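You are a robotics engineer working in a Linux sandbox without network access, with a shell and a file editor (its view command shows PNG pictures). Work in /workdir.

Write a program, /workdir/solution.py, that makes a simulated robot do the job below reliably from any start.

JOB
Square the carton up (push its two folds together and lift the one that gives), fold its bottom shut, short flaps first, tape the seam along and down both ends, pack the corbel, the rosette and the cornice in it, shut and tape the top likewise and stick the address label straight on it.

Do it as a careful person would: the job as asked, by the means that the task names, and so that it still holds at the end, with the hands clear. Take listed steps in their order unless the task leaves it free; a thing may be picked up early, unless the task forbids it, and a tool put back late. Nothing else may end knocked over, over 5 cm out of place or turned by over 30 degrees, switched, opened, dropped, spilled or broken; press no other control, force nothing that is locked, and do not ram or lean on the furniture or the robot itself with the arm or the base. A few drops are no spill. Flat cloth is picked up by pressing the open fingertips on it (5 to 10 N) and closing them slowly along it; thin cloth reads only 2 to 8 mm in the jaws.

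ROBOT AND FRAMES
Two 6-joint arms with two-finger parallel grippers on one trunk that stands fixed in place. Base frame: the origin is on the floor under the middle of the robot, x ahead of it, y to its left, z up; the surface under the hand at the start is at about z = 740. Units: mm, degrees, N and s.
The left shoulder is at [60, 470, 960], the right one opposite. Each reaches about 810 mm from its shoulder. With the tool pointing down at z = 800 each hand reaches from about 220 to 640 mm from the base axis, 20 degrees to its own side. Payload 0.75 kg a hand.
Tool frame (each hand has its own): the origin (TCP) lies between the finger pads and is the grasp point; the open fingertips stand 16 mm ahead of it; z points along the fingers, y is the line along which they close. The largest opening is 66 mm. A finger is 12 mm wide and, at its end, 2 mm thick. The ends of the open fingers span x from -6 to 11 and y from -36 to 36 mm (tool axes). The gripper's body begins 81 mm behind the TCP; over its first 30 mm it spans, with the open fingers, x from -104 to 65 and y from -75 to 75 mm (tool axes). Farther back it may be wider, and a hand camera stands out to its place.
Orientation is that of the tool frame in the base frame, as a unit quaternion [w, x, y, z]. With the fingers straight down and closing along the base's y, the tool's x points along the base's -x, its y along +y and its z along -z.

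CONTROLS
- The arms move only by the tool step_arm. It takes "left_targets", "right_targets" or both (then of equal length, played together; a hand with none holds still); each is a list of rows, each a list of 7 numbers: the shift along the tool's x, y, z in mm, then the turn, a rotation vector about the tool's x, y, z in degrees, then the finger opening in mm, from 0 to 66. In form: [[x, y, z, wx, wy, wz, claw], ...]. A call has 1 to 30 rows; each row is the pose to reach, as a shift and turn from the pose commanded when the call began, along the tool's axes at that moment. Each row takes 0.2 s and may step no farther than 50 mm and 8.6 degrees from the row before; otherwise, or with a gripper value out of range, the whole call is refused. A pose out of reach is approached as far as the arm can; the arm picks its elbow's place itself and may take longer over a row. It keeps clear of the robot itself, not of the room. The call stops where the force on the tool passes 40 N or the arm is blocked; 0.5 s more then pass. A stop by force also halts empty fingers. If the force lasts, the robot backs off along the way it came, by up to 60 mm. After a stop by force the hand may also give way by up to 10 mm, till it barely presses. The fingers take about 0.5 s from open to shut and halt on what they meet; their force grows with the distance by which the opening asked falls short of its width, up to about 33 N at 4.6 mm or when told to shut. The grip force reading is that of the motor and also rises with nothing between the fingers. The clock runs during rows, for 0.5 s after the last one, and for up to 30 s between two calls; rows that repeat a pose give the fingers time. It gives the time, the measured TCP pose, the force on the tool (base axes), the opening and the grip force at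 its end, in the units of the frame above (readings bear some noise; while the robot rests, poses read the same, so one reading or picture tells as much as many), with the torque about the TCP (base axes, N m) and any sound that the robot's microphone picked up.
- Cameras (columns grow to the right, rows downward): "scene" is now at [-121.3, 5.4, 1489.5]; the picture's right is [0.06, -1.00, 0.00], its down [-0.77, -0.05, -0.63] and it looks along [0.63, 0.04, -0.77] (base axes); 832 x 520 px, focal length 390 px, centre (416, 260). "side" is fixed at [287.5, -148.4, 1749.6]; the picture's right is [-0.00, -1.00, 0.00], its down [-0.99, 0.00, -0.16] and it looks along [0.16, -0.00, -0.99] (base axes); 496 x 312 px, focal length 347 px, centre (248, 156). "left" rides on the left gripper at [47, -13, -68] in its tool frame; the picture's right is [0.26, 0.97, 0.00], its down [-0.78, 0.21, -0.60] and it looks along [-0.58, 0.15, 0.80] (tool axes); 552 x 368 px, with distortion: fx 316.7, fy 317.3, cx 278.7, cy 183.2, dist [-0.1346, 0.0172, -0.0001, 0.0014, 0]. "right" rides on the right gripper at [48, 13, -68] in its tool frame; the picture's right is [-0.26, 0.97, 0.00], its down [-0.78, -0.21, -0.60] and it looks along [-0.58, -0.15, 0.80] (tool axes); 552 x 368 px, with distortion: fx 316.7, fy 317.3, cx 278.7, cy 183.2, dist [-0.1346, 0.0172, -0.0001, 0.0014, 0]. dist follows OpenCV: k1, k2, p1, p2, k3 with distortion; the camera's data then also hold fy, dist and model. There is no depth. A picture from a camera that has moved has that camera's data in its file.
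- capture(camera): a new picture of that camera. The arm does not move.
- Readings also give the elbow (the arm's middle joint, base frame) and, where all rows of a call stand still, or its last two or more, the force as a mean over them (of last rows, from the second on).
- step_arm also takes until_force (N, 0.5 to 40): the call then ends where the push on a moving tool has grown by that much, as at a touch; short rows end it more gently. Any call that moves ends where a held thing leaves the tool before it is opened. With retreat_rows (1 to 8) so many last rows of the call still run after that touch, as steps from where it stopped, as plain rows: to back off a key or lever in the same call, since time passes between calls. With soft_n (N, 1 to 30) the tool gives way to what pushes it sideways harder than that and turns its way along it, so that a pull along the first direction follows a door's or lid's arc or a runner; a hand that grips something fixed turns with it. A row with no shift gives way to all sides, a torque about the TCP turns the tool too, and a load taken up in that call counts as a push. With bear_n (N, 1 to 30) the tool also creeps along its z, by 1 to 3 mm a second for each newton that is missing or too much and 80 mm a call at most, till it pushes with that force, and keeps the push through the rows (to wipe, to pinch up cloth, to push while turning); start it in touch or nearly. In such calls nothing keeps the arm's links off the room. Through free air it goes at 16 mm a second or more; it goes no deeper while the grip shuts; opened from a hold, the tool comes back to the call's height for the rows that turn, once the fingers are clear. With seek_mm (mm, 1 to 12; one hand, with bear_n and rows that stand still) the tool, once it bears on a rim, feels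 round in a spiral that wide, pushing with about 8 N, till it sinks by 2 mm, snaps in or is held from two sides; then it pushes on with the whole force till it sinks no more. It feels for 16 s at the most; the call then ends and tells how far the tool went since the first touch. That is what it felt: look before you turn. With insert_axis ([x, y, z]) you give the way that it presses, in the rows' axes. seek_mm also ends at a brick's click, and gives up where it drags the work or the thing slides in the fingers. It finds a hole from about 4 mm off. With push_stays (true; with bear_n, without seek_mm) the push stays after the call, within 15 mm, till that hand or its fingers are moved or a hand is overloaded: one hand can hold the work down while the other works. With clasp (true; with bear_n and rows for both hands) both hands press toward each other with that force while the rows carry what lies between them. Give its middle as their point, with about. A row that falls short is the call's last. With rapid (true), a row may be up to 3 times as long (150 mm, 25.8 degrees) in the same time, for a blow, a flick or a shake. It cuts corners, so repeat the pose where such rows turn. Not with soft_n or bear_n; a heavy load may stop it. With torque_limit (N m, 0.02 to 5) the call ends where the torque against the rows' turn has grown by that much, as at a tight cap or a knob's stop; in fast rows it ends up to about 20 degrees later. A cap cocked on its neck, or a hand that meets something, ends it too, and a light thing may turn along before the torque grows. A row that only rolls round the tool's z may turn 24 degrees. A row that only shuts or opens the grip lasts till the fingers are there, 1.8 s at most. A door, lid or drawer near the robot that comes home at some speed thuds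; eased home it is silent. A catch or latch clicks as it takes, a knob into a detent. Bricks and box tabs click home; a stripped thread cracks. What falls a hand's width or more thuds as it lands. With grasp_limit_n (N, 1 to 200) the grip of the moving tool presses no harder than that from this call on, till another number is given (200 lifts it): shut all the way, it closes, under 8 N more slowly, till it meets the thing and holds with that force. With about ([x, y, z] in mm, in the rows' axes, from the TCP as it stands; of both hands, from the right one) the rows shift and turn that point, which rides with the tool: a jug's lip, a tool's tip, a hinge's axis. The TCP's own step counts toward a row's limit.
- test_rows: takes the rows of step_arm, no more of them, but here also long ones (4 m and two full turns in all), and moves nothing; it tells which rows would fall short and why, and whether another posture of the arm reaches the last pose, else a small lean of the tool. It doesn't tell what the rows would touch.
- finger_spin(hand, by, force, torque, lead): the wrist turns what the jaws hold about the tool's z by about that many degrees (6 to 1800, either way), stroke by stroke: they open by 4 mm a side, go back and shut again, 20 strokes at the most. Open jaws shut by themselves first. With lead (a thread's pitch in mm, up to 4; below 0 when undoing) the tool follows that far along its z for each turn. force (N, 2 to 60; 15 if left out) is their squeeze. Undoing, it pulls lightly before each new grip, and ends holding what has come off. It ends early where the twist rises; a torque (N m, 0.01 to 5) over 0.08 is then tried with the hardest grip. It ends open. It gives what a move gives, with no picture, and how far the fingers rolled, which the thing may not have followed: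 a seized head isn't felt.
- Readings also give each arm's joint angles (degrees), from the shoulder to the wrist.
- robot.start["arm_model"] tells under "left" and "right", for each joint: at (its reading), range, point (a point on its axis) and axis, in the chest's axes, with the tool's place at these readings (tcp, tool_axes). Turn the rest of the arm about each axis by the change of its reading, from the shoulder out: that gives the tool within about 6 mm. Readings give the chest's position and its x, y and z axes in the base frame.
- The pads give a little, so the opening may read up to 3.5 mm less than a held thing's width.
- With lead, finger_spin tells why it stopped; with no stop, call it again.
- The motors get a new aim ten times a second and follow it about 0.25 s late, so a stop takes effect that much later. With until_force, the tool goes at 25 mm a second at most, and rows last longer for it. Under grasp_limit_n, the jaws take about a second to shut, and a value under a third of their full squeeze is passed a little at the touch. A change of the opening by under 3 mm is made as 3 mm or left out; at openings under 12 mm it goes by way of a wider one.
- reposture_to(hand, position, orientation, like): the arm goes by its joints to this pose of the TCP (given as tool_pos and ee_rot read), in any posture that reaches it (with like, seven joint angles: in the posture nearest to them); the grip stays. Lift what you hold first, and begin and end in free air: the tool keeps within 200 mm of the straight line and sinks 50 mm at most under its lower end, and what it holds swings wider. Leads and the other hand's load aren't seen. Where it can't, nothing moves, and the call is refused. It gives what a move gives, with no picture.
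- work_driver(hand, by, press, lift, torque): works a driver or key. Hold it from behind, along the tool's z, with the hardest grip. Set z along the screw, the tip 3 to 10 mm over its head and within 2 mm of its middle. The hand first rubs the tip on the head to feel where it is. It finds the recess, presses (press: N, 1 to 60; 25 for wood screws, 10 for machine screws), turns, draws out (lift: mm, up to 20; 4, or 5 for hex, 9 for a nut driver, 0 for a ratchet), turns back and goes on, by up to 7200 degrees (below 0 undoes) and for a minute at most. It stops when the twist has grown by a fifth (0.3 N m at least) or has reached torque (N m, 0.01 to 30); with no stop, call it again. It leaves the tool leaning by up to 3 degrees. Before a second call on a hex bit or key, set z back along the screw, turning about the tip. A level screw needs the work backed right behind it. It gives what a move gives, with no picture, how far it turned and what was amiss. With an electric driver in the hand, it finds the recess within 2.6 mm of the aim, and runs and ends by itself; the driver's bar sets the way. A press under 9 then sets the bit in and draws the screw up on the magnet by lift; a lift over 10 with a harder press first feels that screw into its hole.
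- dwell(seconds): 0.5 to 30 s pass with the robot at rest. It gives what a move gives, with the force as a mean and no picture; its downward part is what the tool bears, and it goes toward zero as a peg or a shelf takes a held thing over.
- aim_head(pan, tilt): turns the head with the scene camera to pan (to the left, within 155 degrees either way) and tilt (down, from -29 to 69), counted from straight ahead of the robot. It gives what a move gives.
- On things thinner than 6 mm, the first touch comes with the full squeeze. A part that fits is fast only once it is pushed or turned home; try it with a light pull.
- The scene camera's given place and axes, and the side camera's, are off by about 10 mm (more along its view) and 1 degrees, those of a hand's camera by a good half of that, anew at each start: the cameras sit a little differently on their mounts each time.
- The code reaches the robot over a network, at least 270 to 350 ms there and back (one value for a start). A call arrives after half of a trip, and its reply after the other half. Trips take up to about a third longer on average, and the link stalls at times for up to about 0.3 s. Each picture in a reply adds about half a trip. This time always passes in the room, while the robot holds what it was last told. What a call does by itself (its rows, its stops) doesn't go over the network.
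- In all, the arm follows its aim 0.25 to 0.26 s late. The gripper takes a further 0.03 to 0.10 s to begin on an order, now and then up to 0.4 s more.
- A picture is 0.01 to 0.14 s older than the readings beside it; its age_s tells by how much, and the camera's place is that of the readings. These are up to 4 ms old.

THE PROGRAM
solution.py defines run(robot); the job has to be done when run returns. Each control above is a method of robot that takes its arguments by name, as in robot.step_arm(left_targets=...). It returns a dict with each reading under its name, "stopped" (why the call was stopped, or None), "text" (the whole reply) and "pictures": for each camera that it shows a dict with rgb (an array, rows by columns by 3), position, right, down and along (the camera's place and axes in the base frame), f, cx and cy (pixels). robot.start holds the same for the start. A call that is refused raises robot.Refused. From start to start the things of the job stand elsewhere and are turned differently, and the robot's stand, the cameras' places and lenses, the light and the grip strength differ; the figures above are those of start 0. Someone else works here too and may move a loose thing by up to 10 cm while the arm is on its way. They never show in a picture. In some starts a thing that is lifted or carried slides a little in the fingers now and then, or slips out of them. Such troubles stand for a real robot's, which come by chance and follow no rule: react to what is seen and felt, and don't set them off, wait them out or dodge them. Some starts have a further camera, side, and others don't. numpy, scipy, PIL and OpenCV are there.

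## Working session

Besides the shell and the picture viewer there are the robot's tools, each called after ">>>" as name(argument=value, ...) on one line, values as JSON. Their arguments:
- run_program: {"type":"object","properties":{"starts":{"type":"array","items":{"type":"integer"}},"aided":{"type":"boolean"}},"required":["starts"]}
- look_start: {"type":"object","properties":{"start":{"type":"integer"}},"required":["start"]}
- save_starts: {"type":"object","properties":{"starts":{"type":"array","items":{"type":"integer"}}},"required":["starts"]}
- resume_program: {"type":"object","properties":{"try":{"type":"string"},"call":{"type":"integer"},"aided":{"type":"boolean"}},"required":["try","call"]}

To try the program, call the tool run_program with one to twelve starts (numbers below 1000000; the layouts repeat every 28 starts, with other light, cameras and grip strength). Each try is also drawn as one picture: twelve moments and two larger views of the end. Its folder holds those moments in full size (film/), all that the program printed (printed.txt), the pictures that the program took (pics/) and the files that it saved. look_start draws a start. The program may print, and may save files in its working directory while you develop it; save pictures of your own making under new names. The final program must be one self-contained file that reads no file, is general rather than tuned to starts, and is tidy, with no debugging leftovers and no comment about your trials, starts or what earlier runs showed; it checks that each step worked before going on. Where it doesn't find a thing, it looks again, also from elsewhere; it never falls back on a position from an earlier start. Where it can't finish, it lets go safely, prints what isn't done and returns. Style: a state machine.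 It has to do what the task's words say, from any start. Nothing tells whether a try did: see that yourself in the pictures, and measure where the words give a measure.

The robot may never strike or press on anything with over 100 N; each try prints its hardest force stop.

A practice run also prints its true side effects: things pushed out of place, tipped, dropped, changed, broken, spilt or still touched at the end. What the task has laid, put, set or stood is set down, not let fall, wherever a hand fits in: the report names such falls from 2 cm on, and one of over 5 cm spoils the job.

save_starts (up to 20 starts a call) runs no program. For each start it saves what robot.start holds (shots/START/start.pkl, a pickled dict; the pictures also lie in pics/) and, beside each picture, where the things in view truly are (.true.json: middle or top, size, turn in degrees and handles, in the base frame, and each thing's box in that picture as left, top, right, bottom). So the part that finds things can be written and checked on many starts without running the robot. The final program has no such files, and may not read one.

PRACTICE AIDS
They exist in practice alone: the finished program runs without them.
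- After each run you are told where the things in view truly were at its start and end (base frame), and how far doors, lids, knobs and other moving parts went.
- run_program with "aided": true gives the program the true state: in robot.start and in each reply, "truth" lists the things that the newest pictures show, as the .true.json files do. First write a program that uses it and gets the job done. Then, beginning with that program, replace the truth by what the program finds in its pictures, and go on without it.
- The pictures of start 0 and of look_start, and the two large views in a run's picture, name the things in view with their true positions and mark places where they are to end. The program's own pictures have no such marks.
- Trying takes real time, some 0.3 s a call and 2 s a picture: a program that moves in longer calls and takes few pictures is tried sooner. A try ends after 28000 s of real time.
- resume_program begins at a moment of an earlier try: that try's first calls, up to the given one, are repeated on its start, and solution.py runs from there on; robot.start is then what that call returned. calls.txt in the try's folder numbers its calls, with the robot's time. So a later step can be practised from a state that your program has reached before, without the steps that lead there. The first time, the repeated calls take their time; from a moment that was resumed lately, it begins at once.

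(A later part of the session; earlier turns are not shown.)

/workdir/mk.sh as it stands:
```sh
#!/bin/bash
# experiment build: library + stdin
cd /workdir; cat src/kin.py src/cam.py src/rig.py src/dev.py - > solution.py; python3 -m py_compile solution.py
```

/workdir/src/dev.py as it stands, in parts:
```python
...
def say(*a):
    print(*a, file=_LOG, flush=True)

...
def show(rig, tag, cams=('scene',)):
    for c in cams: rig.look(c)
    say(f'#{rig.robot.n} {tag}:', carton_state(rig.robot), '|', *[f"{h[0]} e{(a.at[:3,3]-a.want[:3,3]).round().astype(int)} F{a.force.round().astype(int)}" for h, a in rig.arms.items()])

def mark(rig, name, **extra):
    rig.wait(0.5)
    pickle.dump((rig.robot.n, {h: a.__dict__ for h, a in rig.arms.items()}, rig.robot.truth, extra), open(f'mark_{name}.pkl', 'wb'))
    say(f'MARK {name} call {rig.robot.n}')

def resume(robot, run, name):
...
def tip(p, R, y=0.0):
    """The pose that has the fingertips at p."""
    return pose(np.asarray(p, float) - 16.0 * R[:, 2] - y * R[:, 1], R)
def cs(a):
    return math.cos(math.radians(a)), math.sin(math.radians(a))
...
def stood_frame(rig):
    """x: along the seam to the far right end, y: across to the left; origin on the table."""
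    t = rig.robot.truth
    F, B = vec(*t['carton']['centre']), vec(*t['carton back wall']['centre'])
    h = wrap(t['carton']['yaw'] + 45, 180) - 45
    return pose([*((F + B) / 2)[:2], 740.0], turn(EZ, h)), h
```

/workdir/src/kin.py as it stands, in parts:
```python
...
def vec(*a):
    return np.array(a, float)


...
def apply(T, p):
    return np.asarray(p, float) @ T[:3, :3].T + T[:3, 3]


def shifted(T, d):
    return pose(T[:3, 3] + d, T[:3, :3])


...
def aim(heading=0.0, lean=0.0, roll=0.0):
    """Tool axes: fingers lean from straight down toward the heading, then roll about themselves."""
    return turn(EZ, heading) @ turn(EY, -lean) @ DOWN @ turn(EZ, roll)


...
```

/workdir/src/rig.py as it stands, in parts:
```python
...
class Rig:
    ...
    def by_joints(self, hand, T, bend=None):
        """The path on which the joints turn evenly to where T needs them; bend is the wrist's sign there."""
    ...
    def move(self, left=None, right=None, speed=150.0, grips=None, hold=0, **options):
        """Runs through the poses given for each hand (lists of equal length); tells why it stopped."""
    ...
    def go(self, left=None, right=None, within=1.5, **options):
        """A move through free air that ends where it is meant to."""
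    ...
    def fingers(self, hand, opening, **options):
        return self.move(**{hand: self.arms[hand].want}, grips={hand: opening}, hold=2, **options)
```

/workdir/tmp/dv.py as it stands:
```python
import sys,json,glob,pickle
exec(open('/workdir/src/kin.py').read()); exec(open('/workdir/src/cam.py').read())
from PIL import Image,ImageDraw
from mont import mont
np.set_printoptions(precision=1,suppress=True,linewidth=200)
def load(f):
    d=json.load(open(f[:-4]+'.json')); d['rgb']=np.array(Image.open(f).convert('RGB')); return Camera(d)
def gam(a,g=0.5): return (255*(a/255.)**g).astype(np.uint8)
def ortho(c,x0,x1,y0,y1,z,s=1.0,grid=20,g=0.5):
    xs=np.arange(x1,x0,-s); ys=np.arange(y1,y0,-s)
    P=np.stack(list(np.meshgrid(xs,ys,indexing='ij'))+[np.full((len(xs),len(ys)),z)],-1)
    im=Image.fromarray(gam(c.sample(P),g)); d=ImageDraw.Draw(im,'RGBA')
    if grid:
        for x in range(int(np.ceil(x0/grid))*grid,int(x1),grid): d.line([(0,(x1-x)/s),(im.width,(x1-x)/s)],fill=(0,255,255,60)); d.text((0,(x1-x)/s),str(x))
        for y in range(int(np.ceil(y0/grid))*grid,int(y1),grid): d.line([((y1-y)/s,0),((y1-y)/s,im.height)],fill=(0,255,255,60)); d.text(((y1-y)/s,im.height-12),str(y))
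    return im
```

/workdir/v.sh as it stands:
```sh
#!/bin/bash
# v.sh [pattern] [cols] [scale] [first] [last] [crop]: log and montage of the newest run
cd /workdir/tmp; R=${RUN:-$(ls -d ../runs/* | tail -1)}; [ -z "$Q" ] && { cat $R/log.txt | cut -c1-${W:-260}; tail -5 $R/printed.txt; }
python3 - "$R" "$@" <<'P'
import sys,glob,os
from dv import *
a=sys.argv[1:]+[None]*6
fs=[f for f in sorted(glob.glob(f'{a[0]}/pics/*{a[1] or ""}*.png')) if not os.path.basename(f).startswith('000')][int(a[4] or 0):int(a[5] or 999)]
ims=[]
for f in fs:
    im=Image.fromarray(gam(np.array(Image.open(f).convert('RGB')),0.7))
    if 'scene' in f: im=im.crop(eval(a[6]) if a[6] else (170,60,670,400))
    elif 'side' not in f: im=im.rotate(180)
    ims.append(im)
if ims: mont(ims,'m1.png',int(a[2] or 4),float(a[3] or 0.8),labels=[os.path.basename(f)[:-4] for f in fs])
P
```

```bash
cd /workdir; ./v.sh '' 6 0.8 0 20 "(230,100,560,400)"
```

```text
#71 to 60: c[442, -42, 742] y-90.0 t0 L=90 B=90 R=90 b[0 -0 0 54 ] t[0 -0 0 0 ]  | l e[-1  0  0] F[-6 10  7] r e[-2  6  1] F[-6 -4 30]
#73    back: c[442, -42, 742] y-90.0 t0 L=90 B=90 R=90 b[0 -0 0 26 ] t[0 -0 0 0 ]  | l e[-1 -2 -2] F[ 0 -1 -6] r e[-2  6  1] F[-5 -4 30]
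#75 to 90: c[443, -42, 742] y-90.0 t0 L=89 B=91 R=89 b[0 -0 0 77 ] t[0 -0 0 0 ]  | l e[-5 -3  2] F[-8 12  7] r e[-1  5  1] F[-5 -4 31]
#77    back: c[443, -42, 742] y-90.0 t0 L=90 B=90 R=90 b[0 -0 0 40 ] t[0 -0 0 0 ]  | l e[-1 -1  0] F[ 2 -9 -7] r e[-1  5  1] F[-4 -3 30]
#79 to 90: c[443, -42, 742] y-90.0 t0 L=89 B=91 R=89 b[0 -0 0 80 ] t[0 -0 0 0 ]  | l e[-3 -2  3] F[-6 12  6] r e[-1  5  1] F[-4 -4 31]
#81    back: c[443, -42, 742] y-90.0 t0 L=89 B=91 R=89 b[0 -0 0 43 ] t[0 -0 0 0 ]  | l e[-1  0 -1] F[ 2 -8 -6] r e[-1  5  1] F[-4 -3 30]
#84 to 90: c[445, -41, 742] y-90.0 t0 L=89 B=91 R=89 b[0 -0 0 80 ] t[0 -0 0 0 ]  | l e[ 0 -2  2] F[-4  4  2] r e[0 3 1] F[-1 -2 31]
#86    back: c[445, -41, 742] y-90.0 t0 L=89 B=91 R=89 b[0 -0 0 47 ] t[0 -0 0 0 ]  | l e[ 0  1 -3] F[ 1 -5 -6] r e[0 3 1] F[-1 -2 30]
#88 to 105: c[446, -41, 742] y-91.0 t0 L=88 B=92 R=88 b[0 -0 0 91 ] t[0 -0 0 0 ]  | l e[-6 -5  2] F[-8 11  5] r e[1 3 1] F[-3 -4 31]
#90    back: c[446, -41, 742] y-91.0 t0 L=88 B=92 R=88 b[0 -0 0 50 ] t[0 -0 0 0 ]  | l e[ 0  2 -4] F[  3 -11  -7] r e[1 2 0] F[-2 -3 28]
#92 to 120: c[494, -31, 743] y-99.0 t1 L=86 B=94 R=86 b[0 -2 0 70 ] t[0 -0 1 0 ]  | l e[ 9  1 10] F[-4  9  4] r e[-10  -3 -30] F[1 0 3]
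#94    back: c[532, -24, 742] y-100.0 t0 L=86 B=94 R=86 b[0 -4 0 67 ] t[0 -0 1 0 ]  | l e[-1  0 -2] F[  5 -11  -8] r e[-11  -4 -32] F[-1  0  2]
#96 to 140: c[574, -32, 748] y-95.0 t6 L=86 B=94 R=86 b[0 -4 0 67 ] t[0 0 5 0 ]  | l e[-1 -4 12] F[-7  7  1] r e[-11  -4 -32] F[ 0 -1  2]
#98    back: c[585, -44, 742] y-91.0 t0 L=86 B=94 R=86 b[-1 -3 0 65 ] t[-0 1? 0 0 ]  | l e[0 0 0] F[  5 -11  -8] r e[-12  -4 -33] F[-1  0  2]
#100 to 160: c[592, -59, 771] y-85.0 t17 L=88 B=92 R=88 b[-1 -1 0 79 ] t[-0 1 0? 0 ]  | l e[-13 -19  26] F[-3 -2 -3] r e[-11  -5 -33] F[-1  0  2]
#102    back: c[588, -58, 742] y-85.0 t0 L=85 B=95 R=85 b[-1 -3 0 62 ] t[-0 1 0 0 ]  | l e[-1  0  0] F[  7 -15  -9] r e[-12  -5 -33] F[-1 -1  2]
```

```bash
cd /workdir
cat > tmp/run.py <<'E'
def run(robot):
    rig,_=resume(robot,'018','stood'); L,R=rig.left,rig.right
    K,h=stood_frame(rig); say(K[:3,3],h)
    Z=172
    def kp(s,n,z,hd,lean,roll,y=0): return tip(apply(K,vec(s,n,z)),aim(h+hd,lean,roll),y)
    def kv(*a): return K[:3,:3]@vec(*a)
    def arc(b,r,off):
        c,s=cs(b); return r*s-off*c, r*c+off*s
    def near(b,r,off=8,up=0):
        d,z=arc(b,r,off); return kp(-106.5+d,20,Z-4+z+up,0,45,0)
    rig.go(rig.by_joints('left',near(0,58,30,50)),rig.by_joints('right',kp(40,-76,Z+110,-90,0,-90)),grips={'left':44,'right':40})
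    rig.go(near(0,58,25),kp(40,-76,Z-12,-90,0,-90),speed=100)
    rig.fingers('right',0); R.push=vec(0,0,-5); rig.move(right=R.want,hold=1); show(rig,'pinch')
    for bs in ((0,15,30),(45,60),(75,90)):
        c,s=cs(bs[-1]); L.push=kv(c,0,-s)*3
        rig.move([near(b,58-b/9,6) for b in bs],speed=50); show(rig,f'near{bs[-1]}')
    L.push=vec(0,0,-10); rig.move(L.want,hold=2); show(rig,'press',('left','scene'))
    R.push=vec(0,0,0); rig.fingers('right',40); rig.move(right=shifted(R.want,vec(0,0,110)),speed=100); show(rig,'let go')
    mark(rig,'near')
    K,h=stood_frame(rig)
    def far(b,r,off=2,up=0):
        d,z=arc(b,r,off); return kp(106.5-d,-28,Z-4+z+up,-90+15,0,0,34*SG)
    SG=1 if (aim(h-75,0,0)[:,1]@kv(1,0,0))>0 else -1
    rig.go(right=far(45,60,10,50),grips={'right':66}); say(R.q)
    rig.go(right=far(38,60,10)); show(rig,'ready',('right','scene'))
    for bs in ((45,60),(75,90)):
        c,s=cs(bs[-1]); R.push=kv(-c,0,-s)*3
        rig.move(right=[far(b,60+max(0,b-45)/45*12) for b in bs],speed=40); show(rig,f'far{bs[-1]}',('right','scene'))
    R.push=vec(0,0,-10); rig.move(right=R.want,hold=2)
    L.push=vec(0,0,0); rig.move(shifted(L.want,kv(-15,0,30)),speed=50); show(rig,'both',('right','scene'))
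    mark(rig,'both')
E
./mk.sh < tmp/run.py
```

```text
(no output)
```

>>> resume_program(try="runs/018_start15", call=126, aided=true)

```text
start 15: the program ran to its end; ended at 253 s after 43 calls; force stops 0; side effects: sample carton left is still touched; sample carton left bottom is still touched; picture: runs/023_start15/film.png
truly, at the start (base frame, mm): corbel middle [631.0, -51.0, 765.0], turned -94.0 degrees; carton inside top [398.0, -140.0, 818.0], turned -90.0 degrees; rosette middle [560.0, 111.0, 751.0], turned -10.0 degrees; cornice middle [644.0, -221.0, 757.0], turned -154.0 degrees; address label middle [635.0, -365.0, 815.0], turned -90.0 degrees; mould stock middle [485.0, 760.0, 811.0], turned -90.0 degrees; mould slipper middle [405.0, 560.0, 800.0], turned -90.0 degrees; zinc cornice profile middle [485.0, 820.0, 794.0], turned -90.0 degrees; carton back bottom flap middle [354.0, -290.0, 751.0], turned to 0.0 degrees (shut 90.0, open 0.0); carton back wall middle [440.0, -290.0, 751.0], turned to 178.0 degrees (shut 90.0, open 0.0); packing piece middle [420.0, 880.0, 805.0], turned -90.0 degrees; carton back top flap middle [526.0, -290.0, 751.0], turned to 0.0 degrees (shut 90.0, open 0.0); red tape gun middle [449.0, -521.0, 769.0], turned 2.0 degrees; carton front bottom flap middle [354.0, -140.0, 742.0], turned to 0.0 degrees (shut 90.0, open 0.0); red pillar middle [455.0, 360.0, 784.0], turned -90.0 degrees; carton left bottom flap middle [358.0, -110.0, 748.0], turned to 0.0 degrees (shut 90.0, open 0.0)
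truly, at the end (base frame, mm): carton middle [438.0, -12.0, 864.0], turned 174.0 degrees; corbel middle [631.0, -51.0, 765.0], turned -94.0 degrees; carton inside top [431.0, -88.0, 906.0], turned 174.0 degrees; rosette middle [560.0, 111.0, 751.0], turned -10.0 degrees; cornice middle [644.0, -221.0, 757.0], turned -154.0 degrees; address label middle [635.0, -365.0, 815.0], turned -90.0 degrees; carton left bottom flap middle [479.0, -65.0, 945.0], turned to 15.6 degrees (shut 90.0, open 0.0); carton right bottom flap middle [275.0, -51.0, 946.0], turned to 3.1 degrees (shut 90.0, open 0.0); carton back bottom flap middle [321.0, -111.0, 950.0], turned to -1.4 degrees (shut 90.0, open 0.0); carton left wall middle [485.0, -73.0, 864.0], turned to 44.5 degrees (shut 90.0, open 0.0); carton front bottom flap middle [439.0, -5.0, 950.0], turned to -9.9 degrees (shut 90.0, open 0.0); carton back wall middle [321.0, -110.0, 864.0], turned to 135.5 degrees (shut 90.0, open 0.0); carton right wall middle [274.0, -49.0, 864.0], turned to 44.5 degrees (shut 90.0, open 0.0); carton left top flap middle [485.0, -72.0, 781.0], turned to 0.0 degrees (shut 90.0, open 0.0); carton back top flap middle [321.0, -110.0, 778.0], turned to -0.9 degrees (shut 90.0, open 0.0); carton front top flap middle [438.0, -12.0, 778.0], turned to 0.6 degrees (shut 90.0, open 0.0)
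truly, parts that move: carton back bottom flap turns from 90 (shut) to 0 (open) degrees: 0 at the start, -4.1 to 0 on the way, -1.4 at the end; carton back wall turns from 90 (shut) to 0 (open) degrees: 178 at the start, 97.8 to 178 on the way, 135.5 at the end; carton back top flap turns from 90 (shut) to 0 (open) degrees: 0 at the start, -0.9 to 0.1 on the way, -0.9 at the end; carton front bottom flap turns from 90 (shut) to 0 (open) degrees: 0 at the start, -15.7 to 0 on the way, -9.9 at the end; carton left bottom flap turns from 90 (shut) to 0 (open) degrees: 0 at the start, 0 to 40.1 on the way, 15.6 at the end; carton right bottom flap turns from 90 (shut) to 0 (open) degrees: -0 at the start, -0 to 15.7 on the way, 3.1 at the end; carton right wall turns from 90 (shut) to 0 (open) degrees: 82.2 at the start, 44.4 to 82.2 on the way, 44.5 at the end; carton left wall turns from 90 (shut) to 0 (open) degrees: 82.2 at the start, 44.4 to 82.2 on the way, 44.5 at the end
```

```bash
cd /workdir; ./v.sh '' 4 0.8 1 20 "(200,60,650,400)"
```

```text
[396.  -32.5 740. ] -32.0
#136 pinch: c[464, 15, 864] y148.0 t90 L=80 B=100 R=80 b[38 -0 -5 -0 ] t[0 -0 0? -0 ]  | l e[ 1 -3  1] F[-2  7 -1] r e[ 0  0 -2] F[-4 -4 13]
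#138 near30: c[470, 9, 864] y148.0 t90 L=76 B=104 R=76 b[38 6 -8 -0 ] t[0 -0 0? -0 ]  | l e[ 1 -2  2] F[-5 10  2] r e[ 0  0 -2] F[-3 -3 11]
#140 near60: c[487, -11, 864] y148.0 t90 L=67 B=113 R=67 b[38 16 -16 -4 ] t[0 -0 0? -0 ]  | l e[-5 -5  4] F[-8 12  6] r e[ 0 -1 -2] F[-3 -3 13]
#142 near90: c[502, -40, 864] y148.0 t90 L=54 B=126 R=54 b[22 3 -12 -1 ] t[0 -0 0? -0 ]  | l e[-2  0 -9] F[ 0 -3  4] r e[ 0  0 -2] F[-3 -2 14]
#145 press: c[502, -40, 864] y148.0 t90 L=54 B=126 R=54 b[22 3 -11 -1 ] t[0 -0 0? -0 ]  | l e[ -5   8 -33] F[0 1 2] r e[ 0  0 -2] F[-2 -3 13]
#148 let go: c[499, -33, 864] y148.0 t90 L=57 B=123 R=57 b[21 3 -10 -1 ] t[0? -0 0 -0 ]  | l e[ -5   9 -34] F[0 1 1] r e[ 2  2 -4] F[ 0  0 -6]
MARK near call 149
[ 42.6  36.7  42.4   0.  101.1 149.7]
#158 ready: c[499, -31, 864] y148.0 t90 L=58 B=122 R=58 b[22 3 -10 -1 ] t[0? -0 0 -0 ]  | l e[ -6   9 -36] F[-2  2  1] r e[-1 -1  0] F[14 13  2]
#161 far60: c[464, -16, 864] y162.0 t90 L=54 B=126 R=54 b[23 3 -13 -1 ] t[0? -0 0 0 ]  | l e[ -6  10 -36] F[-1  3  0] r e[ 1 -4 -6] F[10  8  2]
#164 far90: c[438, -12, 864] y174.0 t90 L=45 B=135 R=45 b[16 3 -10 -2 ] t[0 -0 0 0? ]  | l e[ -6  10 -37] F[-1  2  2] r e[ 4 -7 -1] F[2 1 6]
#168 both: c[438, -12, 864] y174.0 t90 L=44 B=136 R=44 b[16 3 -10 -1 ] t[0 -0? 1 -1 ]  | l e[ 0  3 -8] F[ 1 -3 -5] r e[ 2 -5 -4] F[-5 -5 16]
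MARK both call 169
```

View /workdir/tmp/m1.png

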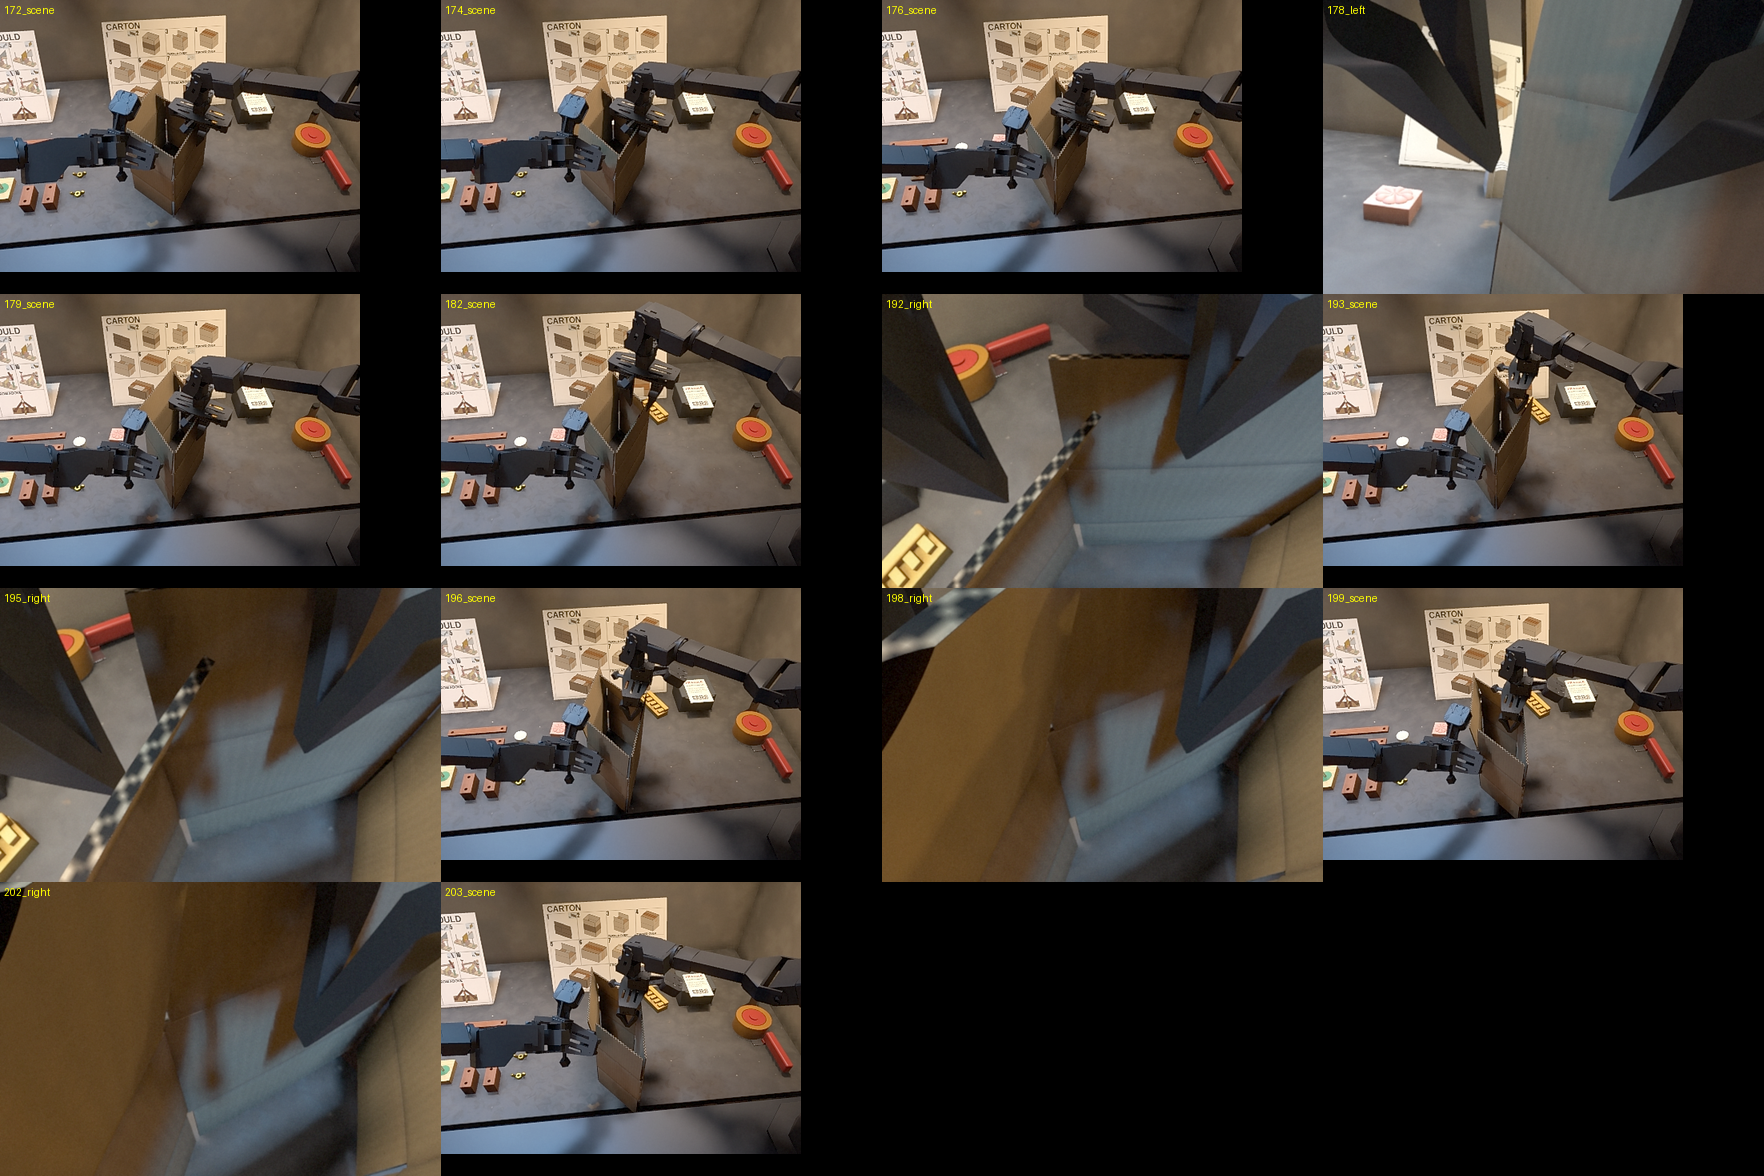

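```bash
cd /workdir; ls; wc -l src/*; cat mk.sh v.sh
```

```text
__pycache__
mk.sh
pics
runs
shots
solution.py
src
start0
tmp
v.sh
   36 src/cam.py
   93 src/dev.py
  146 src/kin.py
  219 src/rig.py
  494 total
#!/bin/bash
# experiment build: library + stdin
cd /workdir; cat src/kin.py src/cam.py src/rig.py src/dev.py - > solution.py; python3 -m py_compile solution.py
#!/bin/bash
# v.sh [pattern] [cols] [scale] [first] [last] [crop]: log and montage of the newest run
cd /workdir/tmp; R=${RUN:-$(ls -d ../runs/* | tail -1)}; [ -z "$Q" ] && { cat $R/log.txt | cut -c1-${W:-260}; tail -5 $R/printed.txt; }
python3 - "$R" "$@" <<'P'
import sys,glob,os
from dv import *
a=sys.argv[1:]+[None]*6
fs=[f for f in sorted(glob.glob(f'{a[0]}/pics/*{a[1] or ""}*.png')) if not os.path.basename(f).startswith('000')][int(a[4] or 0):int(a[5] or 999)]
ims=[]
for f in fs:
    im=Image.fromarray(gam(np.array(Image.open(f).convert('RGB')),0.7))
    if 'scene' in f: im=im.crop(eval(a[6]) if a[6] else (170,60,670,400))
    elif 'side' not in f: im=im.rotate(180)
    ims.append(im)
if ims: mont(ims,'m1.png',int(a[2] or 4),float(a[3] or 0.8),labels=[os.path.basename(f)[:-4] for f in fs])
P
```

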